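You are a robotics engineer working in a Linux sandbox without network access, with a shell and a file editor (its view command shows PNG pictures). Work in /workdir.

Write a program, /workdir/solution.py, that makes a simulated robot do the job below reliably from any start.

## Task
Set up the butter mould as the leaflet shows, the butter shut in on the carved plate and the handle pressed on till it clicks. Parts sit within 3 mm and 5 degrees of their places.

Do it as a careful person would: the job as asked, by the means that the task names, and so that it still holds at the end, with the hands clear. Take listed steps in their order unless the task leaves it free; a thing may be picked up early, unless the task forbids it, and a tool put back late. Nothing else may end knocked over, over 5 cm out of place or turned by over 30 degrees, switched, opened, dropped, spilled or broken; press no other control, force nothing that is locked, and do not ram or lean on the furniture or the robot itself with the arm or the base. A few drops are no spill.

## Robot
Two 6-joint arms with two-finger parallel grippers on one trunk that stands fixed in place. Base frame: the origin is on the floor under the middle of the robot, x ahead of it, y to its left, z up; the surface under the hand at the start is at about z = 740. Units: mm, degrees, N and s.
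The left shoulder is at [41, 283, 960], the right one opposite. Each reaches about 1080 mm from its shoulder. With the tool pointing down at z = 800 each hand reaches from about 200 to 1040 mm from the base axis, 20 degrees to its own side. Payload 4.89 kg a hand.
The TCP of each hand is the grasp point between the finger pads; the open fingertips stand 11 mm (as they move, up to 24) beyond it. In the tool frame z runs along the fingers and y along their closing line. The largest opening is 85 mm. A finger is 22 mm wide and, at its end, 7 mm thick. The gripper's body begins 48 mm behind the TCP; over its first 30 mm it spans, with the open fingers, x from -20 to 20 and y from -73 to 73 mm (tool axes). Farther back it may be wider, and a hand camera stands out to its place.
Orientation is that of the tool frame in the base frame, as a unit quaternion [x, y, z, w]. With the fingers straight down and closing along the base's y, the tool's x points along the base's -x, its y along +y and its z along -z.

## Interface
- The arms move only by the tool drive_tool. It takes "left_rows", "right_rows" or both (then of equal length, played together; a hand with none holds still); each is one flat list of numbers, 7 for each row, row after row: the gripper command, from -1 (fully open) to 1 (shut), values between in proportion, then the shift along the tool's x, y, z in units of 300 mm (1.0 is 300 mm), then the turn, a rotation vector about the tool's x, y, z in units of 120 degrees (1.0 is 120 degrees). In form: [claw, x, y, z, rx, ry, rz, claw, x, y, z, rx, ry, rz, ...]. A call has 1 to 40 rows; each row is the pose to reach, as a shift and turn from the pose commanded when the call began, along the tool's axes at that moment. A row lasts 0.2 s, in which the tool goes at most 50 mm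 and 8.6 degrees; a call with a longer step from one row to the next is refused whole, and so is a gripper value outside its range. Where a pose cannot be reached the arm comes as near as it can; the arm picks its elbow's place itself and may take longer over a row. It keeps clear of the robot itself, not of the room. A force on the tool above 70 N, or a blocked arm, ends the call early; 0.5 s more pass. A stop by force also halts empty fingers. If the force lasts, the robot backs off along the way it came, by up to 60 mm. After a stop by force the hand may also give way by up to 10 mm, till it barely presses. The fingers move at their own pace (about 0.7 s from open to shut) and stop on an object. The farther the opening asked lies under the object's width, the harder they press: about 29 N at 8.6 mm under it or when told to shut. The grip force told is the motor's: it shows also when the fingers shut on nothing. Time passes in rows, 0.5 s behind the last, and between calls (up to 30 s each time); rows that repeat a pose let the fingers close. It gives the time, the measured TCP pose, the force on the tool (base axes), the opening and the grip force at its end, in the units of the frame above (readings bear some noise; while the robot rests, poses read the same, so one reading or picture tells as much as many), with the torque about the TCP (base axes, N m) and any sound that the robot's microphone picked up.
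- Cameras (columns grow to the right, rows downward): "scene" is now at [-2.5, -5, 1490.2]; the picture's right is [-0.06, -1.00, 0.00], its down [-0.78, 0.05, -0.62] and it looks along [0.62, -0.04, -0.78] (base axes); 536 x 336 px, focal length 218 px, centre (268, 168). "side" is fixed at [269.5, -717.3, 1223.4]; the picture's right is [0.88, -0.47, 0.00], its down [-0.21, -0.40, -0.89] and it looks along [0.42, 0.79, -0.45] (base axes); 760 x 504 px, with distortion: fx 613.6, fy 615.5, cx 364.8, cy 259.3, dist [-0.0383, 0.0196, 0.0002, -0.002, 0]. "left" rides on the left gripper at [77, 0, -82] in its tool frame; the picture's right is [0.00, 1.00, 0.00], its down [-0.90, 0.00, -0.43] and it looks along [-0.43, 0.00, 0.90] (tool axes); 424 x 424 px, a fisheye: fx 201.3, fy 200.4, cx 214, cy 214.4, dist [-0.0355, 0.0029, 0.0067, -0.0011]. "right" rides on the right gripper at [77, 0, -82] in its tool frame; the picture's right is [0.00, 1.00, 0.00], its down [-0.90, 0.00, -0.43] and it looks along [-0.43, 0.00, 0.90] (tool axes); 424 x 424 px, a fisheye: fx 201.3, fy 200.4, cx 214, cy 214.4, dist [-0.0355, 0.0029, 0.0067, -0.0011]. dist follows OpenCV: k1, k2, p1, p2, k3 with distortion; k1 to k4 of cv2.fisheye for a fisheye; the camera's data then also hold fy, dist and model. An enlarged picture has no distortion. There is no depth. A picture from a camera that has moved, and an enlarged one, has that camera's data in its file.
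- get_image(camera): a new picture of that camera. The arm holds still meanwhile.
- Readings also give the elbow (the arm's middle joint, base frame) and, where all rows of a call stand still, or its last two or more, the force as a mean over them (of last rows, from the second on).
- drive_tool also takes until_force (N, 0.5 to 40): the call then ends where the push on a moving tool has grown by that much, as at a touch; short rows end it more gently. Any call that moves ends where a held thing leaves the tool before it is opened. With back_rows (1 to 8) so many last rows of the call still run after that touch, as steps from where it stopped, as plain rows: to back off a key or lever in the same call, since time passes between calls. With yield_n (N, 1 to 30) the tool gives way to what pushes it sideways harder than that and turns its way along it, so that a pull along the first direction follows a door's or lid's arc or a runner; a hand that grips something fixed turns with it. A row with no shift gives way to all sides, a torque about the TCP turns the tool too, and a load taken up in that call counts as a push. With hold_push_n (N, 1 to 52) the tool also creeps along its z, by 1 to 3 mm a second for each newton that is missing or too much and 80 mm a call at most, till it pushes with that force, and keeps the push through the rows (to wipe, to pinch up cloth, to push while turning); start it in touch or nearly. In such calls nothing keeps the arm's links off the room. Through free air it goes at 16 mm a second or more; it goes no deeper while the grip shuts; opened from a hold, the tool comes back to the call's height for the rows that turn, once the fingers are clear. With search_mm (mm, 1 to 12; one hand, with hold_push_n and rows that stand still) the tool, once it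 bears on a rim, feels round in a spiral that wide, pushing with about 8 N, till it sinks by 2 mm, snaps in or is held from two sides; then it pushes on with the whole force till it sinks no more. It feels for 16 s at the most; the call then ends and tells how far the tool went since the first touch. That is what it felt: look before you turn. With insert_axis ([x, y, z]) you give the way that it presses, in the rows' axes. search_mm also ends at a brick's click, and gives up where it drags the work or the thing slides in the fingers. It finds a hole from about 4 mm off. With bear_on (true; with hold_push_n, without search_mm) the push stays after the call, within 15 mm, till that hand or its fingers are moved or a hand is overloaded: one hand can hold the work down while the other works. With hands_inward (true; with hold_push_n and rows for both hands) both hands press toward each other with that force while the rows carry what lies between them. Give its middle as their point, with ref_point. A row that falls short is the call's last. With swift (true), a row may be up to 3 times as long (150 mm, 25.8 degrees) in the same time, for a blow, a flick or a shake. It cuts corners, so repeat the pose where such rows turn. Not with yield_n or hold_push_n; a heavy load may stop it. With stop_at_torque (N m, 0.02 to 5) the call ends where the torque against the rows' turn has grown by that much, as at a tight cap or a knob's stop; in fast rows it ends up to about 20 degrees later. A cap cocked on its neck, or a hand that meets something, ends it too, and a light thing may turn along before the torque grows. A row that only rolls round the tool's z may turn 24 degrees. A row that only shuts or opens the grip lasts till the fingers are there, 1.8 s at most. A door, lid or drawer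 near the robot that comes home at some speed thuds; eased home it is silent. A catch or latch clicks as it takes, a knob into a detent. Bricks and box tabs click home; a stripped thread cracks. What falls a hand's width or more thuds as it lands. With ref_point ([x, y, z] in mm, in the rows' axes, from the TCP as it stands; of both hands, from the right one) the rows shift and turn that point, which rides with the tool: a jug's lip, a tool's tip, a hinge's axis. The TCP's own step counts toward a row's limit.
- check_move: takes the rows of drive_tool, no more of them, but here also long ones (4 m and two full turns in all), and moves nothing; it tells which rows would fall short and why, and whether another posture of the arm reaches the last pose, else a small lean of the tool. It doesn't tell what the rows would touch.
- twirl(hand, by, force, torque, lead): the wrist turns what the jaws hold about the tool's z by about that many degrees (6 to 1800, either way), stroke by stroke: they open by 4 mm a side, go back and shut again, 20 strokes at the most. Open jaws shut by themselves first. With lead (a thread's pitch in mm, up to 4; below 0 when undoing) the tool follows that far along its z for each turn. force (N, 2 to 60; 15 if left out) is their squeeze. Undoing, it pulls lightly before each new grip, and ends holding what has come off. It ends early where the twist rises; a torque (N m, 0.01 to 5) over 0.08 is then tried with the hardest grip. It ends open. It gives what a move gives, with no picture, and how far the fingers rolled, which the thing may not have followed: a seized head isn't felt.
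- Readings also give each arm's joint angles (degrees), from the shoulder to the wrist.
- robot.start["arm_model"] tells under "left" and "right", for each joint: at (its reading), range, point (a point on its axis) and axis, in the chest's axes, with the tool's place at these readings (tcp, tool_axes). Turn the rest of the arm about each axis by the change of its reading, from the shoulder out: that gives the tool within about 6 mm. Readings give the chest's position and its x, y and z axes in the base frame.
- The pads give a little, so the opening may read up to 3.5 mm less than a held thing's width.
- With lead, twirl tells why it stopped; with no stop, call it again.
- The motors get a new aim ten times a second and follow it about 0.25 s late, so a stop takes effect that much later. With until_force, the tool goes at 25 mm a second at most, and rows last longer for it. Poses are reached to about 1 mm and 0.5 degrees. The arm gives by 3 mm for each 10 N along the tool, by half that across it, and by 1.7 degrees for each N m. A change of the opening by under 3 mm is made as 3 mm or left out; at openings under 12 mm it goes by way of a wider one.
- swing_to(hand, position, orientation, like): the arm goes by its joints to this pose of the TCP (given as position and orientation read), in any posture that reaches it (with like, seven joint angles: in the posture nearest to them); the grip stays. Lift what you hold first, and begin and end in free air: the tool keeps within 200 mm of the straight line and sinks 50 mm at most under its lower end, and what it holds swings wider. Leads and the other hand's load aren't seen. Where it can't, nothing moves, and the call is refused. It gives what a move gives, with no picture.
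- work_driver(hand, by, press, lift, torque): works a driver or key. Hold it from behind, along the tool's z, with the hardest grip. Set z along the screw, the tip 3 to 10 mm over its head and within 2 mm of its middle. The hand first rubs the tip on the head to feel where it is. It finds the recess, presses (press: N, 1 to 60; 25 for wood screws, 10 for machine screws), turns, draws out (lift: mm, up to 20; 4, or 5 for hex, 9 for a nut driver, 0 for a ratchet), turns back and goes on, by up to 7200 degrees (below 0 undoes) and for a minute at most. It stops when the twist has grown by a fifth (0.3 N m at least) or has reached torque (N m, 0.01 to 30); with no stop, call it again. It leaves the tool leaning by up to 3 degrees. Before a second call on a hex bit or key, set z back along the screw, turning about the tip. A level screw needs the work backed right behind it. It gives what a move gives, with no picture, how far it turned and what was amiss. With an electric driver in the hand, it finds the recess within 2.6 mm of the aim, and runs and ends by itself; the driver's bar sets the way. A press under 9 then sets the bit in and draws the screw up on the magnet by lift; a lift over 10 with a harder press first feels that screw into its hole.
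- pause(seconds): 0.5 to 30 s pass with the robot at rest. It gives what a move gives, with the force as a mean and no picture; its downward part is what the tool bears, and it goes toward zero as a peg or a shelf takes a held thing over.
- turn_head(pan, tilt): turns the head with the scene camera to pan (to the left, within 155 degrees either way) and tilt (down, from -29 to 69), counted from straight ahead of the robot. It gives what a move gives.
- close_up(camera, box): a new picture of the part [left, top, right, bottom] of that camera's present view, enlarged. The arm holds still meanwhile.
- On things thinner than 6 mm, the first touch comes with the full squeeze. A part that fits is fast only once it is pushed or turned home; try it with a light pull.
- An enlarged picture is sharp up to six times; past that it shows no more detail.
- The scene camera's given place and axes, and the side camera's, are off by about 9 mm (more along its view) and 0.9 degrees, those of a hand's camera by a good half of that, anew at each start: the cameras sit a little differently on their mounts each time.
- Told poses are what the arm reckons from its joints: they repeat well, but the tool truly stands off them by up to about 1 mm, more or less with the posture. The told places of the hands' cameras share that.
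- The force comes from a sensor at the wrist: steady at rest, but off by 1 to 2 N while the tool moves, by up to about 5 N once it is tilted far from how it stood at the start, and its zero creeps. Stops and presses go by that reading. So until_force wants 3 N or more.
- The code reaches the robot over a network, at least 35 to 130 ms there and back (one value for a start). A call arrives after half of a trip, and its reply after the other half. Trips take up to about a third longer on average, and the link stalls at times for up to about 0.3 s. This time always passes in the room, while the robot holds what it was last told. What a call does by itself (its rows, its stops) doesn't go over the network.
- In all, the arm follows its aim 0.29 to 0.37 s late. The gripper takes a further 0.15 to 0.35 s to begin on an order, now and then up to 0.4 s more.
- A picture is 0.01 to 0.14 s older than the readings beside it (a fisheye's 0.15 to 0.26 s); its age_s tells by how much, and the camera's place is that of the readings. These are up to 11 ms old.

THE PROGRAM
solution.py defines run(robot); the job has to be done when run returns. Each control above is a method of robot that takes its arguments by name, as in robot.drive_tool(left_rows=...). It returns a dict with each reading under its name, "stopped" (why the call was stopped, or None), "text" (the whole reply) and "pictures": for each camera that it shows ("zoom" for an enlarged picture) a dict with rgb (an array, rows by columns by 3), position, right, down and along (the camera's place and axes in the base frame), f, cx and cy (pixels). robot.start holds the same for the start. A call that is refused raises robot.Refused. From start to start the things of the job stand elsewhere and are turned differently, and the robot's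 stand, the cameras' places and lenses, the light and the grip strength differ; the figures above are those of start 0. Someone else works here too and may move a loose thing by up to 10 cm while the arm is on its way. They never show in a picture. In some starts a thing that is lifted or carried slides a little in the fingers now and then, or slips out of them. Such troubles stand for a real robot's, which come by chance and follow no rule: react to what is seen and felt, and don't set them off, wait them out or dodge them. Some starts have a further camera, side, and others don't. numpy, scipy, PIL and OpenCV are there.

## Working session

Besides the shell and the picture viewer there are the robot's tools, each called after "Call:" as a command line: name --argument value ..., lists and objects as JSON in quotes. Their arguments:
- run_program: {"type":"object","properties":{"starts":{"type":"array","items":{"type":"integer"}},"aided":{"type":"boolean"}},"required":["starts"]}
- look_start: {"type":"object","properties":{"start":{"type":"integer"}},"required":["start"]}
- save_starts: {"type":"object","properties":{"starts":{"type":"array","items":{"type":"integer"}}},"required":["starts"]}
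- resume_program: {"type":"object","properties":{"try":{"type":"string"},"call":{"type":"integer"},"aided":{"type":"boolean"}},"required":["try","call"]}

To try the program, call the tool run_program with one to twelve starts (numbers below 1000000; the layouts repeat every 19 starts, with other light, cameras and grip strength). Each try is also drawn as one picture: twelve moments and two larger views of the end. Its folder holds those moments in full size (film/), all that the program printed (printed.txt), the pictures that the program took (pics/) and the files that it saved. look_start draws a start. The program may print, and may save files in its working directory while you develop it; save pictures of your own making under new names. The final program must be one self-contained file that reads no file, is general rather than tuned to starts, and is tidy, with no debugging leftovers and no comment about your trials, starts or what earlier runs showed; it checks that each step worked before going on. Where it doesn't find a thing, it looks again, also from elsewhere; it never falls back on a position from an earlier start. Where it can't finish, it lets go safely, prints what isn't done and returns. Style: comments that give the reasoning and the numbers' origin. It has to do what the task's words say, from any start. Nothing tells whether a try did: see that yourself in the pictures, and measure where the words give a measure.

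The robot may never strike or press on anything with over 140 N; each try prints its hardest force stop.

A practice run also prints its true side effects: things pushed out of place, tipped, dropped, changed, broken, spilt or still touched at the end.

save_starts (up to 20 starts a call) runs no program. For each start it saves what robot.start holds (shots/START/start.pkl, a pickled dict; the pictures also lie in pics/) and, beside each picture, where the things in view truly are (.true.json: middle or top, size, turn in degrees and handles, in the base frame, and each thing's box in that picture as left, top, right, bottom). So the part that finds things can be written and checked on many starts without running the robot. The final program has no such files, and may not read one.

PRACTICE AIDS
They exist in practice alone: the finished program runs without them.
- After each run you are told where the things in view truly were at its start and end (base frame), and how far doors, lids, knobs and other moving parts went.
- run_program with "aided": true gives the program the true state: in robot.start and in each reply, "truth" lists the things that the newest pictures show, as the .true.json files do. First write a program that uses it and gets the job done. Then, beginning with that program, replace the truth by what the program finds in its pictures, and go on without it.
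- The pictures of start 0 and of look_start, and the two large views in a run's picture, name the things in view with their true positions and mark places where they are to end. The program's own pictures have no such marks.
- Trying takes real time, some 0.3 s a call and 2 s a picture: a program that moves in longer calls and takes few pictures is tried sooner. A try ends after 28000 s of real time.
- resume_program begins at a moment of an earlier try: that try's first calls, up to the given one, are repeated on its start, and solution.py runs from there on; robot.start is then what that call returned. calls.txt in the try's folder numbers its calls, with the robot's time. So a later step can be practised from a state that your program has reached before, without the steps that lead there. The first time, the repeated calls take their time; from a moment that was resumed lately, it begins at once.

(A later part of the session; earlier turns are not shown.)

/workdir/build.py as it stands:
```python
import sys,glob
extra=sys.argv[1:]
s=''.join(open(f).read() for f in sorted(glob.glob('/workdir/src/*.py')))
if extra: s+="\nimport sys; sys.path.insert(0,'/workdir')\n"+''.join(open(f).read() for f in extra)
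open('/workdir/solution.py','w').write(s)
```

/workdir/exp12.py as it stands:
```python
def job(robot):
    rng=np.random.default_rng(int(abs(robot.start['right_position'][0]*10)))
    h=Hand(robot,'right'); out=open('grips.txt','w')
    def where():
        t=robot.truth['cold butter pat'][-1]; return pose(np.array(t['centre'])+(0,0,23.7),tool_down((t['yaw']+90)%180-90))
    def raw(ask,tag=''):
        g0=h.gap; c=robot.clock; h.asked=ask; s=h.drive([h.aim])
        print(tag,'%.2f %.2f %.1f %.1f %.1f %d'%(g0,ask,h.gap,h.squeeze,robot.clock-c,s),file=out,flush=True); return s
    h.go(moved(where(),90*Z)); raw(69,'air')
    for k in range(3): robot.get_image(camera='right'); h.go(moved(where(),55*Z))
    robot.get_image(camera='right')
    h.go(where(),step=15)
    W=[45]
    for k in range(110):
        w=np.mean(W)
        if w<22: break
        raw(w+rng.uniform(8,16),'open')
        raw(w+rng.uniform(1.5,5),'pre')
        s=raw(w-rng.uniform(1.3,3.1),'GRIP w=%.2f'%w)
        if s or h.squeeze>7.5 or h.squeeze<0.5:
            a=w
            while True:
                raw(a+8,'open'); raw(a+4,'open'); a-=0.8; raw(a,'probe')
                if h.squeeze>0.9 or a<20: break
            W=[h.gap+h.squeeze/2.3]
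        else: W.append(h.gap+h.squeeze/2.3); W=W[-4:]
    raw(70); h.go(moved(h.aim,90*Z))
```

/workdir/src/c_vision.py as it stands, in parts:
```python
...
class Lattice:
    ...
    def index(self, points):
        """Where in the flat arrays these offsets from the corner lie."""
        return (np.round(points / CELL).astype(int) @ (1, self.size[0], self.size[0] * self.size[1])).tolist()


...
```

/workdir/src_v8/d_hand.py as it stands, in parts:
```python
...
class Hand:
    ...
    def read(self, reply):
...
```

```bash
cd /workdir && sed -i '/^import matplotlib/,$d' /tmp/g.py && cat /tmp/g.py > /tmp/h.py && cat >> /tmp/h.py <<'E'
np.set_printoptions(precision=2,suppress=True,linewidth=200)
print(np.c_[R,ph,pre-ask][bad&(ph<.25)])
ph1=(pre-ask+.35)%1-.35
print('by pre only')
for a in np.arange(-.35,.64,.1):
    s=(ph1>=a)&(ph1<a+.1); s2=(ph>=a)&(ph<a+.1); print('%.2f'%a,(bad&s).sum(),s.sum(),'|',(bad&s2).sum(),s2.sum(),'gap-ask',np.percentile((gap-ask)[s2&~bad&(F>1)],[5,50,95]))
print('by travel')
for a in np.arange(2.5,8.3,.25):
    s=(pre-ask>=a)&(pre-ask<a+.25); print(a,(bad&s).sum(),s.sum())
E
python3 /tmp/h.py | tail -n +12
```

```text
[[12.   43.23 51.5  47.5  41.38 40.7  14.    1.3   0.    0.12  6.12]
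 [12.   43.41 54.7  49.   41.17 51.1   0.    1.9   1.   -0.32  7.83]
 [12.   43.26 56.5  46.4  41.63 45.4   0.1   1.9   1.   -0.18  4.77]
 [12.   43.23 54.7  44.6  40.63 42.8   4.3   2.3   1.    0.02  3.97]
 [12.   43.76 55.1  47.2  40.95 40.7  13.7   1.    0.    0.2   6.25]
 [12.   44.17 53.3  47.2  41.55 43.9   0.2   1.9   1.   -0.3   5.65]
 [12.   43.31 58.7  47.5  41.43 39.6  17.4   1.2   0.    0.17  6.07]
 [12.   43.42 52.6  46.4  41.71 43.9   0.1   1.7   1.   -0.21  4.69]
 [12.   43.33 53.3  47.2  41.55 39.6  18.    1.1   0.   -0.3   5.65]
 [12.   43.35 51.8  46.1  40.26 41.8   2.6   2.3   1.   -0.31  5.84]
 [12.   42.45 54.   46.1  40.91 42.5   0.5   2.    1.    0.14  5.19]
 [12.   42.52 53.6  44.3  40.3  49.7   1.2   1.9   1.    0.15  4.  ]
 [16.   42.04 58.   46.   39.26 47.5   1.4   1.8   1.   -0.26  6.74]
 [19.   44.81 55.8  47.6  41.94 52.    1.5   1.7   1.   -0.24  5.66]
 [19.   35.86 44.9  39.4  34.46 34.7   2.2   2.1   1.    0.18  4.94]
 [19.   32.52 43.9  35.4  29.64 30.9  11.2   1.3   0.    0.01  5.76]
 [19.   32.99 45.6  37.7  31.54 29.9  22.4   2.6   1.    0.11  6.16]
 [19.   32.96 42.2  36.7  31.49 34.3   0.1   1.8   1.   -0.04  5.21]
 [ 3.   36.32 45.6  40.8  34.05 43.6   0.1   1.8   1.   -0.35  6.75]
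 [ 6.   41.4  50.7  44.7  39.55 43.2   0.6   1.9   1.    0.15  5.15]
 [ 6.   34.08 44.5  38.5  31.73 38.7   1.5   1.9   1.   -0.23  6.77]
 [ 6.   34.47 47.6  38.5  32.48 35.1   1.8   1.9   1.    0.07  6.02]
 [ 6.   33.87 45.2  37.2  32.24 32.8   1.9   1.8   1.   -0.04  4.96]
 [ 6.   33.29 41.1  38.   30.82 34.1   2.2   2.1   1.    0.23  7.18]
 [ 6.   33.21 41.1  36.4  31.31 39.5   0.1   2.1   1.   -0.06  5.09]
 [ 6.   33.36 48.1  36.9  30.82 29.9  24.9   1.1   0.    0.18  6.08]
 [ 7.   29.49 39.6  31.6  27.37 26.   33.1   1.    0.    0.23  4.23]
 [ 7.   28.29 41.2  33.2  26.54 27.2   2.7   1.9   1.   -0.34  6.66]]
by pre only
-0.35 17 74 | 7 79 gap-ask [0.25 0.82 1.37]
-0.25 5 88 | 4 97 gap-ask [0.38 0.87 1.41]
-0.15 1 105 | 1 98 gap-ask [0.46 0.92 1.37]
-0.05 4 99 | 4 90 gap-ask [0.54 0.99 1.47]
0.05 4 85 | 4 79 gap-ask [0.54 1.04 1.65]
0.15 10 79 | 8 93 gap-ask [0.58 1.04 1.63]
0.25 20 93 | 19 82 gap-ask [0.49 1.04 1.47]
0.35 28 78 | 37 89 gap-ask [0.32 1.15 1.52]
0.45 30 84 | 33 82 gap-ask [0.24 0.95 1.5 ]
0.55 23 95 | 25 91 gap-ask [0.28 0.81 1.53]
by travel
2.5 0 3
2.75 0 7
3.0 0 11
3.25 0 15
3.5 6 25
3.75 1 42
4.0 4 47
4.25 17 51
4.5 14 47
4.75 3 54
5.0 4 53
5.25 23 54
5.5 20 72
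5.75 2 66
6.0 6 61
6.25 19 57
6.5 10 51
6.75 2 58
7.0 1 36
7.25 4 30
7.5 5 18
7.75 1 15
8.0 0 7
8.25 0 0
```

```bash
cd /workdir && python3 - <<'E'
s=open('exp12.py').read()
a=s.index("        raw(w+rng.uniform(8,16)"); b=s.index("        if s or h.squeeze>7.5")
s=s[:a]+'''        raw(w+rng.uniform(8,16),'open')
        raw(w+rng.uniform(3.1,4.4),'pre')
        raw(h.gap-rng.uniform(1.6,3.4),'step')
        s=raw(h.gap-rng.uniform(1.9,3.3),'GRIP w=%.2f'%w)
        if h.gap>w-0.3 and not s: continue
'''+s[b:]
s=s.replace('range(110)','range(90)')
open('exp13.py','w').write(s)
E
python3 build.py devrun.py exp13.py
```

```text
(no output)
```

Call:
run_program --starts '[0,6,7,3,15,16]' --aided true

```text
start 0: the program ran to its end; ended at 601 s after 402 calls; force stops 0; side effects: mould butter broken; picture: runs/045_start0/film.png
truly, at the start (base frame, mm): carved plate middle [576.0, -236.0, 761.0], turned -107.0 degrees; long mould side middle [545.0, 150.0, 786.0], turned -90.0 degrees; short mould end middle [670.0, 150.0, 780.0], turned -90.0 degrees; long mould side middle [605.0, 150.0, 786.0], turned -90.0 degrees; short mould end middle [730.0, 150.0, 780.0], turned -90.0 degrees; cold butter pat middle [447.0, -267.0, 757.0], turned -90.0 degrees; mould presser middle [728.0, -9.0, 771.0], turned -129.0 degrees; presser handle middle [693.0, -252.0, 773.0], turned -82.0 degrees; grooved marble slab middle [585.0, -50.0, 765.0], turned -90.0 degrees; butter board middle [635.0, -50.0, 752.0], turned -90.0 degrees
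truly, at the end (base frame, mm): carved plate middle [576.0, -236.0, 761.0], turned -107.0 degrees; long mould side middle [545.0, 150.0, 786.0], turned -90.0 degrees; short mould end middle [670.0, 150.0, 780.0], turned -90.0 degrees; long mould side middle [605.0, 150.0, 786.0], turned -90.0 degrees; short mould end middle [730.0, 150.0, 780.0], turned -90.0 degrees; cold butter pat middle [446.0, -266.0, 757.0], turned -90.0 degrees; mould presser middle [728.0, -9.0, 771.0], turned -129.0 degrees; presser handle middle [693.0, -252.0, 773.0], turned -82.0 degrees; grooved marble slab middle [585.0, -50.0, 765.0], turned -90.0 degrees; butter board middle [635.0, -50.0, 752.0], turned -90.0 degrees

start 6: the program ran to its end; ended at 579 s after 438 calls; force stops 0; side effects: mould butter broken; picture: runs/045_start6/film.png
truly, at the start (base frame, mm): carved plate middle [607.0, -226.0, 761.0], turned -52.0 degrees; long mould side middle [645.0, 250.0, 786.0], turned -90.0 degrees; short mould end middle [770.0, 250.0, 780.0], turned -90.0 degrees; long mould side middle [705.0, 250.0, 786.0], turned -90.0 degrees; short mould end middle [830.0, 250.0, 780.0], turned -90.0 degrees; cold butter pat middle [715.0, -135.0, 769.0], turned -90.0 degrees; mould presser middle [833.0, -40.0, 771.0], turned -98.0 degrees; presser handle middle [829.0, 50.0, 773.0], turned 12.0 degrees; grooved marble slab middle [685.0, 50.0, 765.0], turned -90.0 degrees; butter board middle [735.0, 50.0, 752.0], turned -90.0 degrees
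truly, at the end (base frame, mm): carved plate middle [607.0, -226.0, 761.0], turned -52.0 degrees; long mould side middle [645.0, 250.0, 786.0], turned -90.0 degrees; short mould end middle [770.0, 250.0, 780.0], turned -90.0 degrees; long mould side middle [705.0, 250.0, 786.0], turned -90.0 degrees; short mould end middle [830.0, 250.0, 780.0], turned -90.0 degrees; cold butter pat middle [715.0, -135.0, 769.0], turned -90.0 degrees; mould presser middle [833.0, -40.0, 771.0], turned -98.0 degrees; presser handle middle [829.0, 50.0, 773.0], turned 12.0 degrees; grooved marble slab middle [685.0, 50.0, 765.0], turned -90.0 degrees; butter board middle [735.0, 50.0, 752.0], turned -90.0 degrees; chocolate chimney middle [658.0, -158.0, 552.0], turned -90.0 degrees; peppermint stick middle [660.0, -235.0, 567.0], turned -90.0 degrees; pointed tree half middle [590.0, -218.0, 579.0], turned -90.0 degrees; gingerbread roof panel middle [747.0, -198.0, 544.0], turned 0.0 degrees; gingerbread roof panel middle [857.0, -198.0, 544.0], turned 0.0 degrees; pastry board middle [730.0, 50.0, 534.0], turned -90.0 degrees

start 7: the program ran to its end; ended at 655 s after 501 calls; force stops 0; side effects: mould butter broken; picture: runs/045_start7/film.png
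truly, at the start (base frame, mm): carved plate middle [749.0, -22.0, 761.0], turned 99.0 degrees; long mould side middle [595.0, 150.0, 786.0], turned -90.0 degrees; short mould end middle [720.0, 150.0, 780.0], turned -90.0 degrees; long mould side middle [655.0, 150.0, 786.0], turned -90.0 degrees; short mould end middle [780.0, 150.0, 780.0], turned -90.0 degrees; cold butter pat middle [492.0, -209.0, 757.0], turned 94.0 degrees; mould presser middle [560.0, -327.0, 771.0], turned 50.0 degrees; presser handle middle [665.0, -235.0, 773.0], turned -34.0 degrees; grooved marble slab middle [635.0, -50.0, 765.0], turned -90.0 degrees; butter board middle [685.0, -50.0, 752.0], turned -90.0 degrees; butter mould leaflet middle [1019.0, -126.0, 873.0], turned -92.0 degrees; linen top drawer middle [834.0, -665.0, 754.0], slid to 0.0 (shut 0.0, open 230.0)
truly, at the end (base frame, mm): carved plate middle [749.0, -22.0, 761.0], turned 99.0 degrees; long mould side middle [595.0, 150.0, 786.0], turned -90.0 degrees; short mould end middle [720.0, 150.0, 780.0], turned -90.0 degrees; long mould side middle [655.0, 150.0, 786.0], turned -90.0 degrees; short mould end middle [780.0, 150.0, 780.0], turned -90.0 degrees; cold butter pat middle [491.0, -210.0, 757.0], turned 94.0 degrees; mould presser middle [560.0, -327.0, 771.0], turned 50.0 degrees; presser handle middle [665.0, -235.0, 773.0], turned -34.0 degrees; grooved marble slab middle [635.0, -50.0, 765.0], turned -90.0 degrees; butter board middle [685.0, -50.0, 752.0], turned -90.0 degrees; pastry board middle [680.0, -50.0, 534.0], turned -90.0 degrees
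truly, parts that move: linen top drawer slides from 0 (shut) to 230 (open) mm: 0 at the start, 0 to 0 on the way, 0 at the end

start 3: the program ran to its end; ended at 564 s after 384 calls; force stops 0; side effects: none; picture: runs/045_start3/film.png
truly, at the start (base frame, mm): carved plate middle [761.0, -299.0, 761.0], turned -34.0 degrees; long mould side middle [745.0, 150.0, 786.0], turned -90.0 degrees; short mould end middle [870.0, 150.0, 780.0], turned -90.0 degrees; long mould side middle [805.0, 150.0, 786.0], turned -90.0 degrees; short mould end middle [930.0, 150.0, 780.0], turned -90.0 degrees; cold butter pat middle [638.0, -160.0, 757.0], turned 104.0 degrees; mould presser middle [947.0, -268.0, 771.0], turned 120.0 degrees; presser handle middle [963.0, -173.0, 773.0], turned 47.0 degrees; grooved marble slab middle [785.0, -50.0, 765.0], turned -90.0 degrees; butter board middle [835.0, -50.0, 752.0], turned -90.0 degrees
truly, at the end (base frame, mm): carved plate middle [761.0, -299.0, 761.0], turned -34.0 degrees; long mould side middle [745.0, 150.0, 786.0], turned -90.0 degrees; short mould end middle [870.0, 150.0, 780.0], turned -90.0 degrees; long mould side middle [805.0, 150.0, 786.0], turned -90.0 degrees; short mould end middle [930.0, 150.0, 780.0], turned -90.0 degrees; cold butter pat middle [638.0, -160.0, 757.0], turned 104.0 degrees; mould presser middle [947.0, -268.0, 771.0], turned 120.0 degrees; presser handle middle [963.0, -173.0, 773.0], turned 47.0 degrees; grooved marble slab middle [785.0, -50.0, 765.0], turned -90.0 degrees; butter board middle [835.0, -50.0, 752.0], turned -90.0 degrees; pastry board middle [830.0, -50.0, 534.0], turned -90.0 degrees; gingerbread figure middle [720.0, 153.0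, 567.0], turned -90.0 degrees

start 15: the program ran to its end; ended at 512 s after 387 calls; force stops 0; side effects: mould butter broken; picture: runs/045_start15/film.png
truly, at the start (base frame, mm): carved plate middle [507.0, -316.0, 761.0], turned 46.0 degrees; long mould side middle [545.0, 150.0, 786.0], turned -90.0 degrees; short mould end middle [670.0, 150.0, 780.0], turned -90.0 degrees; long mould side middle [605.0, 150.0, 786.0], turned -90.0 degrees; short mould end middle [730.0, 150.0, 780.0], turned -90.0 degrees; cold butter pat middle [617.0, -297.0, 769.0], turned 52.0 degrees; mould presser middle [553.0, -194.0, 771.0], turned -164.0 degrees; presser handle middle [763.0, -153.0, 773.0], turned -117.0 degrees; grooved marble slab middle [585.0, -50.0, 765.0], turned -90.0 degrees; butter board middle [635.0, -50.0, 752.0], turned -90.0 degrees
truly, at the end (base frame, mm): carved plate middle [507.0, -316.0, 761.0], turned 46.0 degrees; long mould side middle [545.0, 150.0, 786.0], turned -90.0 degrees; short mould end middle [670.0, 150.0, 780.0], turned -90.0 degrees; long mould side middle [605.0, 150.0, 786.0], turned -90.0 degrees; short mould end middle [730.0, 150.0, 780.0], turned -90.0 degrees; cold butter pat middle [617.0, -298.0, 769.0], turned 52.0 degrees; mould presser middle [553.0, -194.0, 771.0], turned -164.0 degrees; presser handle middle [763.0, -153.0, 773.0], turned -117.0 degrees; grooved marble slab middle [585.0, -50.0, 765.0], turned -90.0 degrees; butter board middle [635.0, -50.0, 752.0], turned -90.0 degrees; butter mould leaflet middle [959.0, -103.0, 873.0], turned -84.0 degrees; grooved house base middle [670.0, -50.0, 543.0], turned -90.0 degrees; linen top drawer middle [784.0, -665.0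, 754.0], slid to 0.0 (shut 0.0, open 230.0); pastry board middle [630.0, -50.0, 534.0], turned -90.0 degrees
truly, parts that move: linen top drawer slides from 0 (shut) to 230 (open) mm: 0 at the start, 0 to 0 on the way, 0 at the end; linen second drawer slides from 0 (shut) to 230 (open) mm: -0 at the start, -0 to -0 on the way, -0 at the end

start 16: the program ran to its end; ended at 560 s after 384 calls; force stops 0; side effects: none; picture: runs/045_start16/film.png
truly, at the start (base frame, mm): carved plate middle [977.0, -222.0, 761.0], turned 81.0 degrees; long mould side middle [745.0, 150.0, 786.0], turned -90.0 degrees; short mould end middle [870.0, 150.0, 780.0], turned -90.0 degrees; long mould side middle [805.0, 150.0, 786.0], turned -90.0 degrees; short mould end middle [930.0, 150.0, 780.0], turned -90.0 degrees; cold butter pat middle [856.0, -217.0, 769.0], turned -34.0 degrees; mould presser middle [728.0, -244.0, 771.0], turned 7.0 degrees; presser handle middle [828.0, -323.0, 773.0], turned 119.0 degrees; grooved marble slab middle [785.0, -50.0, 765.0], turned -90.0 degrees; butter board middle [835.0, -50.0, 752.0], turned -90.0 degrees
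truly, at the end (base frame, mm): carved plate middle [977.0, -222.0, 761.0], turned 81.0 degrees; long mould side middle [745.0, 150.0, 786.0], turned -90.0 degrees; short mould end middle [870.0, 150.0, 780.0], turned -90.0 degrees; long mould side middle [805.0, 150.0, 786.0], turned -90.0 degrees; short mould end middle [930.0, 150.0, 780.0], turned -90.0 degrees; cold butter pat middle [855.0, -217.0, 769.0], turned -34.0 degrees; mould presser middle [728.0, -244.0, 771.0], turned 7.0 degrees; presser handle middle [828.0, -323.0, 773.0], turned 119.0 degrees; grooved marble slab middle [785.0, -50.0, 765.0], turned -90.0 degrees; butter board middle [835.0, -50.0, 752.0], turned -90.0 degrees; butter mould leaflet middle [1148.0, 7.0, 873.0], turned -94.0 degrees
```

```bash
cd /workdir; cat exp13.py; cat /tmp/g.py; ls runs | tail -20; head -20 runs/045_start0/grips.txt
```

```text
def job(robot):
    rng=np.random.default_rng(int(abs(robot.start['right_position'][0]*10)))
    h=Hand(robot,'right'); out=open('grips.txt','w')
    def where():
        t=robot.truth['cold butter pat'][-1]; return pose(np.array(t['centre'])+(0,0,23.7),tool_down((t['yaw']+90)%180-90))
    def raw(ask,tag=''):
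        g0=h.gap; c=robot.clock; h.asked=ask; s=h.drive([h.aim])
        print(tag,'%.2f %.2f %.1f %.1f %.1f %d'%(g0,ask,h.gap,h.squeeze,robot.clock-c,s),file=out,flush=True); return s
    h.go(moved(where(),90*Z)); raw(69,'air')
    for k in range(3): robot.get_image(camera='right'); h.go(moved(where(),55*Z))
    robot.get_image(camera='right')
    h.go(where(),step=15)
    W=[45]
    for k in range(90):
        w=np.mean(W)
        if w<22: break
        raw(w+rng.uniform(8,16),'open')
        raw(w+rng.uniform(3.1,4.4),'pre')
        raw(h.gap-rng.uniform(1.6,3.4),'step')
        s=raw(h.gap-rng.uniform(1.9,3.3),'GRIP w=%.2f'%w)
        if h.gap>w-0.3 and not s: continue
        if s or h.squeeze>7.5 or h.squeeze<0.5:
            a=w
            while True:
                raw(a+8,'open'); raw(a+4,'open'); a-=0.8; raw(a,'probe')
                if h.squeeze>0.9 or a<20: break
            W=[h.gap+h.squeeze/2.3]
        else: W.append(h.gap+h.squeeze/2.3); W=W[-4:]
    raw(70); h.go(moved(h.aim,90*Z))
import glob,numpy as np
R=[]
for f in sorted(glob.glob('runs/044_*/grips.txt')):
    L=[l.split() for l in open(f)]
    for i,l in enumerate(L):
        if l[0]=='GRIP':
            w=float(l[1][2:]); o,p=L[i-2],L[i-1]
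            R.append((int(f.split('start')[1].split('/')[0]),w,float(o[3]),float(p[3]),float(l[3]),float(l[4]),float(l[5]),float(l[6]),int(l[7])))
R=np.array(R); print(len(R))
st,w,op,pre,ask,gap,F,dt,stop=R.T
bad=(stop>0)|(F>7.5)
print('bad',bad.sum())
depth=w-ask
ph=np.angle(np.exp(2j*np.pi*(op-ask))+np.exp(2j*np.pi*(pre-ask)))/2/np.pi
ph=(ph+0.35)%1-0.35   # lattice end minus ask
for d0 in np.arange(1.3,3.1,.2):
    s=(depth>=d0)&(depth<d0+.2)
    print('%.1f'%d0,' '.join('%2d/%2d'%((bad&s&(ph>=a)&(ph<a+.125)).sum(),(s&(ph>=a)&(ph<a+.125)).sum()) for a in np.arange(-.35,.64,.125)),' F',np.round(np.percentile(F[s&~bad],[10,50,90]),1), 'none',(s&~bad&(F<.5)).sum())
042_start107
042_start95
043_start0
043_start3
043_start6
043_start7
044_start0
044_start12
044_start15
044_start16
044_start19
044_start3
044_start6
044_start7
045_start0
045_start15
045_start16
045_start3
045_start6
045_start7
air 85.10 69.00 69.2 0.1 1.6 0
open 69.20 55.22 55.3 0.1 1.6 0
pre 55.30 48.62 49.2 0.1 1.4 0
step 49.20 46.51 46.0 0.0 1.7 0
GRIP w=45.00 46.00 43.49 44.1 2.4 1.7 0
open 44.10 54.71 54.7 0.0 1.6 0
pre 54.70 48.86 48.8 0.1 1.2 0
step 48.80 46.10 46.0 0.0 1.7 0
GRIP w=45.07 46.00 43.38 44.1 2.4 1.7 0
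open 44.10 58.50 58.7 0.0 1.6 0
pre 58.70 49.11 49.6 0.2 1.4 0
step 49.60 46.85 46.7 0.1 1.6 0
GRIP w=45.10 46.70 43.97 44.5 1.1 1.7 0
open 44.50 56.80 57.2 0.1 1.6 0
pre 57.20 48.88 49.2 0.1 1.4 0
step 49.20 47.11 46.0 0.1 1.7 0
GRIP w=45.07 46.00 42.75 44.1 2.0 1.7 0
open 44.10 55.28 56.0 0.2 1.4 0
pre 56.00 48.81 48.8 0.1 1.4 0
step 48.80 47.12 48.8 0.1 1.0 0
```

```bash
cd /workdir; cat src/d_hand.py
```

```text
# ---------------------------------------------------------------- one hand

APPROACH = 50       # mm back along the fingers before and after a grip; the deepest grip is 22
RELEASE = 14        # mm by which the fingers open to let go


class Trouble(Exception):
    """A step that did not work."""


class Arm:
    """The arm's kinematics, to tell beforehand whether a pose can be held with room to spare."""

    def __init__(self, start, name):
        model = start["arm_model"][name]
        chest = pose(start["chest position"], np.array(start["chest axes"]).T)
        used = np.linalg.norm(model["axis"], axis=1) > 0.5
        self.axes = unit(np.array(model["axis"])[used] @ chest[:3, :3].T)
        self.points = apply(chest, model["point"])[used]
        self.tool = chest @ pose(model["tcp"], Rotation.from_matrix(np.array(model["tool_axes"]).T).as_matrix())
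        self.at, self.limits = np.array(model["at"])[used], np.array(model["range"])[used]
        self.known = {}

    def forward(self, angles):
        """The tool's pose, and each joint's point and axis."""
        T, points, axes = np.eye(4), [], []
        turns = Rotation.from_rotvec(self.axes * np.radians(angles - self.at)[:, None]).as_matrix()
        for point, axis, R in zip(self.points, self.axes, turns):
            points.append(apply(T, point))
            axes.append(T[:3, :3] @ axis)
            T = T @ pose(point - R @ point, R)
        return T @ self.tool, np.array(points), np.array(axes)

    def outward(self, T):
        """The level direction from the shoulder to this pose."""
        return unit((T[:3, 3] - self.points[1]) * (1, 1, 0))

    def solve(self, goal):
        """Joint angles for the goal in the posture of the start, or None."""
        angles = self.at
        for target in line(self.tool, goal, 150, 30) + [goal] * 6:
            T, points, axes = self.forward(angles)
            error = np.r_[(target - T)[:3, 3] / 300, untwist(target @ inv(T))[3:]]
            J = np.c_[np.cross(axes, T[:3, 3] - points) / 300, axes].T
            angles = angles + np.degrees(np.linalg.solve(J.T @ J + 1e-3 * np.eye(6), J.T @ error))
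        return angles if np.linalg.norm(error) < 0.005 else None

    def knuckles(self, goal):
        """Middles of the wrist's housings with the tool at the goal; None if that is out of easy reach."""
        key = tuple(np.round(np.r_[goal[:3, 3] / 6, goal[:3, 1] * 20, goal[:3, 2] * 20]))
            self.known[key], angles = None, self.solve(goal)
            # 12 degrees short of a straight elbow leave 6 mm of reach to spare.
            if (angles is not None and 25 < angles[4] < 155
                    and (angles > self.limits[:, 0] + 12).all() and (angles < self.limits[:, 1] - 12).all()):
                T, points, axes = self.forward(angles)
                wrist = points[4] + axes[4] * ((points[5] - points[4]) @ axes[4])
                knuckles = np.array([0.25 * points[2] + 0.75 * points[3], points[3], points[4], wrist])
                # Nearer than this to the line of the shoulders, the robot stops short of its own body.
                if np.linalg.norm((knuckles - self.points[1])[:, [0, 2]], axis=1).min() > 230:
                    self.known[key] = knuckles


class Hand:
    """One arm with its gripper and camera."""

    def __init__(self, robot, name):
        self.robot, self.name = robot, name
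        self.side = 1 if name == "left" else -1
        self.arm = Arm(robot.start, name)
        # The part in the fingers, its pose in the tool's frame, and its width between the pads.
        self.load, self.held, self.width = None, None, 0
        self.read(robot.start)
        self.aim, self.asked, self.at_rest = self.pose, 85, True
        self.lens = robot.start["pictures"][name]
        self.told_mount = inv(self.pose) @ pose(self.lens["position"], camera_axes(self.lens))
        self.mount, self.white, self.slab = self.told_mount, None, None

    def read(self, reply):
        def get(key):
            return np.array(reply[f"{self.name}_{key}"], float)

        self.reply = reply
        self.pose = pose(get("position"), Rotation.from_quat(get("orientation")).as_matrix())
        self.gap, self.squeeze = float(get("finger_gap")), float(get("finger_force"))
        # After a stop, or short of a pose that is out of reach, the robot counts on from where it is.
        if reply.get("stopped") or "out of reach" in reply.get("text", ""):
            self.aim = self.pose
        if self.load:
            self.load.T = self.pose @ self.held
            if not self.holds():
                part, self.load = self.load, None
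                raise Trouble(f"the {part.kind.name} slipped out of the fingers")

    def holds(self):
        """Whether the part is between the fingers; with pads that give, the gap reads up to 3.5 mm under its width."""
        return self.gap > self.width - 4.5 and self.squeeze > 0.7

    def rows(self, poses):
        """The rows for these poses; they count from the pose last commanded."""
        claw = np.clip(1 - 2 * self.asked / 85, -1, 1)
        steps = [untwist(inv(self.aim) @ T) for T in poses]
        return [float(v) for x in steps for v in (claw, *x[:3] / 300, *np.degrees(x[3:]) / 120)]

    def drive(self, poses, **options):
        """Runs through the poses; tells whether something stopped the hand on the way."""
        self.at_rest = False
        while poses:
            poses = line(self.aim, poses[0]) + poses[1:]
            # A call takes 40 rows, and a rotation vector is only of use well under half a turn.
            count = next((i for i, T in enumerate(poses[:40]) if apart(self.aim, T)[1] > 150), 40)
            batch, poses = poses[:count], poses[count:]
            reply = self.robot.drive_tool(**{f"{self.name}_rows": self.rows(batch)}, **options)
            self.aim = batch[-1]
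            self.read(reply)
            if reply["stopped"]:
                return True
        return False

    def can_follow(self, *goals):
        """Asks the robot, which also knows where its own body and its other arm are."""
        poses = [T for a, b in zip((self.aim, *goals), goals) for T in line(a, b, 300, 50)]
        return "fall short" not in self.robot.check_move(**{f"{self.name}_rows": self.rows(poses)})["text"]

    def go(self, *goals, step=45.0, rest=True):
        """A move through free air; with rest, the arm stands still enough for a picture at its end."""
        for retries in range(3, -1, -1):
            # The repeat of each goal keeps the arm from cutting the corner.
            legs = [line(a, b, step) + [b] for a, b in zip((self.aim, *goals), goals)]
            if not self.drive([T for leg in legs for T in leg] + [goals[-1]] * (2 if rest else 0)):
                break
            # The robot also reports a loss when the thing only shifts in the fingers.
            if not retries or "left the tool" not in self.reply["stopped"]:
                raise Trouble(f"the {self.name} hand was stopped on its way")
            goals = goals[np.argmin([min(sum(apart(self.pose, T)) for T in leg) for leg in legs]):]
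        distance, degrees = apart(self.pose, goals[-1])
        if distance > 12 or degrees > 5:
            self.aim = self.pose
            raise Trouble(f"the {self.name} hand could not get to its place")
        if rest:
            # The arm ignores up to 1 mm of its aim; more than that is an error left by a stop.
            self.aim = self.aim @ twist(untwist(inv(self.aim) @ self.pose) * (1 if distance > 1 else 0.5))
            self.at_rest = True

    def feel(self, *goals, newtons, step=3.0):
        """Goes by the goals till it meets this force; tells whether it was stopped."""
        return self.drive([T for a, b in zip((self.aim, *goals), goals) for T in line(a, b, step, 1.5) + [b]],
                          until_force=newtons)

    def grip(self, gap):
        self.asked = gap
        # The first finger to touch may nudge the thing, which the robot takes for losing it.
        for _ in range(3):
            if not self.drive([self.aim]):
                break

    def grip_softly(self, span):
        """Butter pushes back with 1.4 N a mm and dents from 7 N on; 2.6 mm under its width hold it well.

        Met askew it is wider, by this span, and once it is felt the fingers close in small steps."""
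        self.grip(span + 2)
        self.grip(span - 2.6)
        while self.squeeze < 2.5 and self.asked > self.width - 2.5:
            gap = max(self.width - 2.6, self.asked - (1.2 if self.squeeze > 0.5 else 3.1))
            # The fingers make no step of under 3 mm, so a small one goes by way of a wider opening.
            if self.asked - gap < 3:
                self.grip(self.asked + 3.1)
            self.grip(gap)

    def let_go(self):
        self.load = None
        self.grip(min(85, self.gap + RELEASE))
        self.go(backed(self.aim, APPROACH), step=20, rest=False)

    def settle(self):
        """Lets the arm come to rest, as a picture is up to 0.26 s older than its readings."""
        if not self.at_rest:
            self.read(self.robot.pause(seconds=0.5))
            self.at_rest = True

    def view(self, points, mount=None):
        """An enlarged picture that takes in these points."""
        self.settle()
        mount = self.mount if mount is None else mount
        pixels = project(self.lens, self.pose @ mount, points)
        # Past 60 degrees off the axis an undistorted picture is stretched beyond use.
        size = np.array(self.lens["rgb"].shape[1::-1])
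        low = np.clip(pixels.min(0), 0.1 * size, 0.8 * size)
        high = np.clip(pixels.max(0), low + 0.1 * size, 0.9 * size)
        picture = self.robot.close_up(camera=self.name, box=[int(v) for v in (*low, *high)])["pictures"]["zoom"]
        # The camera's axes are told ten times finer than the tool's.
        tool = pose(self.pose[:3, 3], camera_axes(picture) @ self.told_mount[:3, :3].T)
        self.pose = tool
        return View(picture, tool @ mount, [(gripper(round(self.gap), False), tool)], self.white)
```

```bash
cd /workdir; cat > /tmp/k.py <<'EOF'
import glob,numpy as np
R=[];S=[]
for f in sorted(glob.glob('runs/045_*/grips.txt')):
    L=[l.split() for l in open(f)]
    for i,l in enumerate(L):
        if l[0]=='GRIP':
            w=float(l[1][2:]); s=L[i-1]
            R.append((int(f.split('start')[1].split('/')[0]),w,float(l[2]),float(l[3]),float(l[4]),float(l[5]),float(l[6]),int(l[7]),float(s[1]),float(s[2]),float(s[3]),float(L[i-2][2])))
        if l[0]=='step': S.append((float(L[i-1][2]),*map(float,l[1:])))
R=np.array(R); S=np.array(S); print(len(R))
st,w,g0,ask,gap,F,dt,stop,sg0,sask,sgap,pask=R.T
bad=(stop>0)|(F>7.5)
print(bad.sum())
tr=g0-ask
for a in np.arange(1.9,3.3,.1):
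    s=(tr>=a)&(tr<a+.1)
    print('%.1f n=%d bad=%d nomove=%d'%(a,s.sum(),(bad&s).sum(),(s&(abs(gap-g0)<.3)).sum()), 'depth',np.round(np.percentile((w-ask)[s],[10,50,90]),1))
print(R[bad].round(2))
t=S[:,1]-S[:,2]
for a in np.arange(1.6,3.4,.1):
    s=(t>=a)&(t<a+.1); print('%.1f'%a,np.sort((S[s,1]-S[s,3]).round(1)))
EOF
python3 /tmp/k.py
```

```text
540
10
1.9 n=37 bad=2 nomove=17 depth [-2.1  0.8  1.6]
2.0 n=34 bad=4 nomove=8 depth [-0.7  1.2  1.7]
2.1 n=41 bad=1 nomove=3 depth [0.5 1.2 1.9]
2.2 n=40 bad=0 nomove=1 depth [-1.9  1.   1.5]
2.3 n=33 bad=0 nomove=2 depth [-1.2  1.5  2.2]
2.4 n=34 bad=0 nomove=0 depth [-1.9  1.2  1.8]
2.5 n=36 bad=0 nomove=0 depth [-1.3  1.5  2. ]
2.6 n=45 bad=0 nomove=0 depth [-1.4  1.7  2.3]
2.7 n=44 bad=0 nomove=0 depth [-0.8  1.7  2.3]
2.8 n=47 bad=0 nomove=0 depth [-1.   1.9  2.5]
2.9 n=32 bad=0 nomove=0 depth [-0.8  1.9  2.7]
3.0 n=39 bad=0 nomove=0 depth [-0.7  1.9  2.6]
3.1 n=32 bad=1 nomove=0 depth [-0.5  2.2  2.8]
3.2 n=44 bad=2 nomove=1 depth [-1.1  2.5  3.1]
[[ 0.   42.34 43.1  41.07 45.2   1.4   1.6   1.   46.   43.31 43.1  45.97]
 [ 0.   40.67 41.6  39.42 49.2   0.1   1.6   1.   44.5  41.71 41.6  44.63]
 [15.   44.75 45.2  43.19 43.5   0.1   1.7   1.   48.5  45.69 45.2  47.91]
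 [16.   44.77 45.2  43.27 44.8   0.    1.8   1.   48.5  45.9  45.2  48.09]
 [ 3.   44.88 45.2  43.11 52.4   0.3   1.7   1.   48.   44.61 45.2  48.34]
 [ 6.   38.87 39.5  36.22 36.4   0.9   1.7   1.   42.4  39.6  39.5  42.06]
 [ 6.   35.41 35.9  32.73 31.7  25.2   1.5   0.   38.7  36.68 35.9  38.55]
 [ 6.   34.41 35.1  31.86 32.8   9.1   1.6   0.   38.   35.67 35.1  37.95]
 [ 7.   40.64 40.8  38.81 48.8   0.    1.6   1.   43.6  41.39 40.8  43.75]
 [ 7.   34.72 35.2  33.13 42.4   0.1   1.7   1.   38.   36.11 35.2  38.44]]
1.6 [0.  0.  0.  0.  0.  0.  0.  0.  0.  0.  0.  0.  0.  0.  0.  0.  0.  0.
 0.  0.  0.  0.  0.  0.  0.  0.  0.  0.  0.  0.  0.  0.  0.  0.  0.  0.
 2.6]
1.7 [0.  0.  0.  0.  0.  0.  0.  0.  0.  0.  0.  0.  0.  0.  0.  0.  0.  0.
 0.  0.  0.  0.  0.  0.  0.  0.  0.  0.  0.  0.  2.8]
1.8 [0.  0.  0.  0.  0.  0.  0.  0.  0.  0.  0.  0.  0.  0.  0.  0.  0.  0.
 0.  0.  0.  2.6 2.8 2.8 2.8 2.8 2.9]
1.9 [0.  0.  0.  0.  0.  0.  0.  0.  0.  0.  0.  2.6 2.7 2.7 2.8 2.8 2.8 2.8
 2.8 2.8 2.8 2.8 2.8 2.8 2.9 2.9 2.9 3.  3.1 3.2 3.2]
2.0 [0.  0.  0.  0.  0.  0.  2.7 2.8 2.8 2.8 2.8 2.8 2.8 2.9 2.9 3.  3.  3.
 3.  3.1 3.1 3.1 3.2 3.2 3.2 3.2 3.2 3.2 3.2 3.2 3.2 3.3]
2.1 [0.  2.6 2.6 2.7 2.8 2.8 2.8 2.8 2.8 2.8 2.8 2.8 2.9 3.  3.  3.1 3.1 3.1
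 3.2 3.2 3.2 3.2 3.3 3.3 3.3 3.3 3.3]
2.2 [0.  2.6 2.6 2.6 2.6 2.7 2.8 2.8 2.8 2.8 2.8 2.8 2.8 2.8 2.8 2.8 2.8 2.9
 2.9 2.9 2.9 2.9 3.  3.1 3.1 3.1 3.1 3.2 3.2 3.2 3.2 3.2 3.2 3.4 3.4 3.4]
2.3 [2.6 2.6 2.6 2.6 2.6 2.7 2.8 2.8 2.8 2.8 2.8 2.8 2.8 2.8 2.8 2.8 2.8 2.8
 2.9 2.9 2.9 2.9 2.9 2.9 3.  3.  3.  3.1 3.1 3.1 3.1 3.2 3.2 3.2 3.2 3.2
 3.2 3.2 3.2 3.2 3.2 3.3 3.3]
2.4 [2.7 2.7 2.7 2.7 2.8 2.8 2.8 2.8 2.8 2.8 2.8 2.8 2.8 2.9 2.9 3.1 3.1 3.1
 3.1 3.2 3.2 3.2 3.2 3.2 3.2 3.2 3.2 3.3 3.3 3.3 3.4]
2.5 [2.6 2.7 2.7 2.7 2.8 2.8 2.8 2.8 2.9 2.9 3.1 3.2 3.2 3.2 3.2 3.2 3.2 3.2
 3.2 3.3 3.3 3.3]
2.6 [2.6 2.7 2.8 2.8 2.8 2.8 2.8 2.8 2.8 2.8 2.9 2.9 2.9 2.9 2.9 2.9 3.  3.1
 3.1 3.1 3.2 3.2 3.2 3.2 3.2 3.2 3.2 3.2 3.2 3.2 3.3 3.3 3.3 3.3 3.3 3.3
 3.4 3.4]
2.7 [2.6 2.7 2.7 2.8 2.8 2.8 2.9 2.9 2.9 2.9 2.9 2.9 3.  3.1 3.1 3.1 3.2 3.2
 3.2 3.2 3.2 3.2 3.2 3.3 3.4]
2.8 [2.6 2.6 2.7 2.8 2.8 2.8 2.8 2.8 2.8 2.9 2.9 2.9 3.1 3.1 3.2 3.2 3.2 3.2
 3.2 3.2 3.2 3.3 3.3 3.3 3.4]
2.9 [2.6 2.7 2.8 2.8 2.8 2.8 2.8 2.8 2.8 2.9 2.9 2.9 2.9 2.9 3.  3.  3.  3.1
 3.1 3.2 3.2 3.2 3.2 3.2 3.2 3.2 3.2 3.2 3.2 3.3 3.3 3.3 3.4 3.4 3.4 3.4]
3.0 [2.6 2.6 2.6 2.7 2.8 2.8 2.8 2.8 2.8 2.9 2.9 2.9 3.2 3.2 3.2 3.2 3.2 3.3]
3.1 [2.7 2.8 2.8 2.8 2.8 2.8 2.8 2.8 3.1 3.1 3.1 3.1 3.2 3.2 3.2 3.2 3.2 3.2
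 3.2 3.2 3.2 3.3 3.3 3.3 3.3 3.3 3.3 3.3 3.4 3.4]
3.2 [2.6 2.6 2.7 2.7 2.8 2.8 2.8 2.8 2.9 2.9 2.9 2.9 2.9 3.  3.  3.1 3.2 3.2
 3.2 3.2 3.2 3.3 3.3 3.3]
3.3 [2.6 2.7 2.7 2.7 2.8 2.8 2.8 2.8 2.8 2.8 2.8 2.8 2.8 2.8 2.8 2.9 2.9 2.9
 3.  3.  3.2 3.2 3.2 3.2 3.2 3.3 3.3]
```

```bash
cd /workdir; cat >> /tmp/k.py <<'EOF'
print()
s=(tr>2.2)&(tr<3.05)&~bad&(w>44)
d=45-(g0-3)
for a in np.arange(-1,3.5,.25):
    q=s&(d>=a)&(d<a+.25)
    if q.any(): print('%.2f'%a,q.sum(),np.percentile(F[q],[0,50,100]).round(1),np.percentile(gap[q],[0,50,100]).round(1))
EOF
python3 /tmp/k.py | tail -18; grep -n "grip_softly" -B25 -A25 src/f_job.py src/g_work.py | sed -n 1,120p
```

```text
3.1 [2.7 2.8 2.8 2.8 2.8 2.8 2.8 2.8 3.1 3.1 3.1 3.1 3.2 3.2 3.2 3.2 3.2 3.2
 3.2 3.2 3.2 3.3 3.3 3.3 3.3 3.3 3.3 3.3 3.4 3.4]
3.2 [2.6 2.6 2.7 2.7 2.8 2.8 2.8 2.8 2.9 2.9 2.9 2.9 2.9 3.  3.  3.1 3.2 3.2
 3.2 3.2 3.2 3.3 3.3 3.3]
3.3 [2.6 2.7 2.7 2.7 2.8 2.8 2.8 2.8 2.8 2.8 2.8 2.8 2.8 2.8 2.8 2.9 2.9 2.9
 3.  3.  3.2 3.2 3.2 3.2 3.2 3.3 3.3]

-1.00 2 [0.  0.  0.1] [45.6 45.8 46. ]
-0.50 3 [0.  0.1 0.1] [45.6 45.6 45.6]
1.00 1 [2.2 2.2 2.2] [44. 44. 44.]
1.25 1 [1.1 1.1 1.1] [44.5 44.5 44.5]
1.50 8 [1.7 2.  2.7] [43.9 44.  44. ]
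2.00 9 [2.2 2.4 3. ] [43.5 43.9 44.1]
2.25 12 [2.4 3.  3.4] [43.6 43.6 43.6]
2.50 12 [0.1 3.  3.7] [43.2 43.5 52.5]
2.75 2 [3.1 3.2 3.2] [43.1 43.4 43.6]
3.00 2 [0.1 2.  3.9] [41.6 42.4 43.2]
3.25 1 [5. 5. 5.] [42.9 42.9 42.9]
src/g_work.py-52-                # No part takes more than 2 N to slide.
src/g_work.py-53-                if not hand.feel(start, moved(start, shift + 12 * unit(shift)), newtons=5):
src/g_work.py-54-                    part.T = moved(part.T, shift)
src/g_work.py-55-                return hand.go(backed(moved(hand.aim, -3 * unit(shift)), APPROACH))
src/g_work.py-56-        raise Trouble(f"there is no way to take the {part.kind.name}")
src/g_work.py-57-
src/g_work.py-58-    # ---- taking
src/g_work.py-59-
src/g_work.py-60-    def pick_up(self, part, transfer):
src/g_work.py-61-        hand, kind, others = transfer.hand, part.kind, self.things(part)
src/g_work.py-62-        hand.asked, part.T = transfer.opening, transfer.pick @ transfer.held
src/g_work.py-63-        part.missed += (transfer.pick,)
src/g_work.py-64-        self.travel(hand, backed(transfer.pick, APPROACH))
src/g_work.py-65-        # The last look is by the hand that grips, and shows whether the part has been moved meanwhile.
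src/g_work.py-66-        views = [hand.view(kind.shape.around(part.T, 10))]
src/g_work.py-67-        T = fit(views, kind.shape, part.T, others, (2, 2, 1, 1, 1, 0.01 if kind.round else 1.5), 4, np.eye(3))
src/g_work.py-68-        if certainty(views, kind, T, others) < 0.85:
src/g_work.py-69-            raise Trouble(f"the {kind.name} is no longer where it was")
src/g_work.py-70-        part.T, part.home, pick = T, T, T @ inv(transfer.held)
src/g_work.py-71-        if hand.feel(backed(pick, APPROACH - 8), pick, newtons=8, step=5):
src/g_work.py-72-            if apart(hand.pose, pick)[0] > 3:
src/g_work.py-73-                raise Trouble(f"the fingers met something on their way to the {kind.name}")
src/g_work.py-74-            hand.go(backed(hand.aim, 3), rest=False)
src/g_work.py-75-        hand.width = transfer.width
src/g_work.py-76-        if kind.soft:
src/g_work.py:77:            hand.grip_softly(transfer.span)
src/g_work.py-78-        else:
src/g_work.py-79-            hand.grip(max(0, transfer.width - 10))       # the squeeze is at its full from 8.6 mm under the width
src/g_work.py-80-        if not hand.holds() or hand.gap > transfer.span + 3:
src/g_work.py-81-            raise Trouble(f"the fingers did not close on the {kind.name} as they should")
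src/g_work.py-82-        hand.load, hand.held, part.missed = part, transfer.held, ()
src/g_work.py-83-        hand.go(moved(hand.aim, LIFT * Z), step=12)
src/g_work.py-84-        self.sight_load(hand, transfer.roll)
src/g_work.py-85-
src/g_work.py-86-    def sight_load(self, hand, roll=0):
src/g_work.py-87-        """Finds how the part sits in the fingers. Between the pads it can only slide and turn in their plane,
src/g_work.py-88-        unless they met it askew by this roll, which their squeeze may have undone."""
src/g_work.py-89-        part, kind = hand.load, hand.load.kind
src/g_work.py-90-        shape, others = kind.shape, self.things(part)
src/g_work.py-91-        if kind.soft and abs(hand.gap - 45) < 4:
src/g_work.py-92-            shape = butter(hand.gap)         # it is as narrow as the fingers squeeze it
src/g_work.py-93-        views = [hand.view(shape.around(hand.pose @ hand.held, 15))]
src/g_work.py-94-        tool, (place, R) = hand.pose, (hand.held[:3, 3], hand.held[:3, :3])
src/g_work.py-95-        starts = (tool @ pose(R=turn(Y, pitch)) @ pose(place, turn(X, share * roll) @ R)
src/g_work.py-96-                  for pitch in (0, -4, 4, -8, 8, -13, 13, -19, 19) for share in ((0, 0.5, 1) if roll else (0,)))
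src/g_work.py-97-        slid = sorted((slide(views, shape, T, others, tool[:3, [0, 2]].T, 14) for T in starts), key=lambda s: -s[0])
src/g_work.py-98-        freedom = (5, 0.7, 5, 1, 6, 1) if abs(R[1]).max() > 0.997 and not roll else (5, 3, 5, 8, 6, 3)
src/g_work.py-99-        fits = [fit(views, shape, T, others, freedom, 3, tool[:3, :3])
src/g_work.py-100-                for T in (tool @ hand.held, *(T for _, T in slid[:5]))]
src/g_work.py-101-        # A slide is the exception, a turn all the more, so they have to show in edges and colour.
src/g_work.py-102-        T = max(fits, key=lambda T: evidence(views, shape, T, others)[1] + 60 * colour_match(views, kind, T, others)
```

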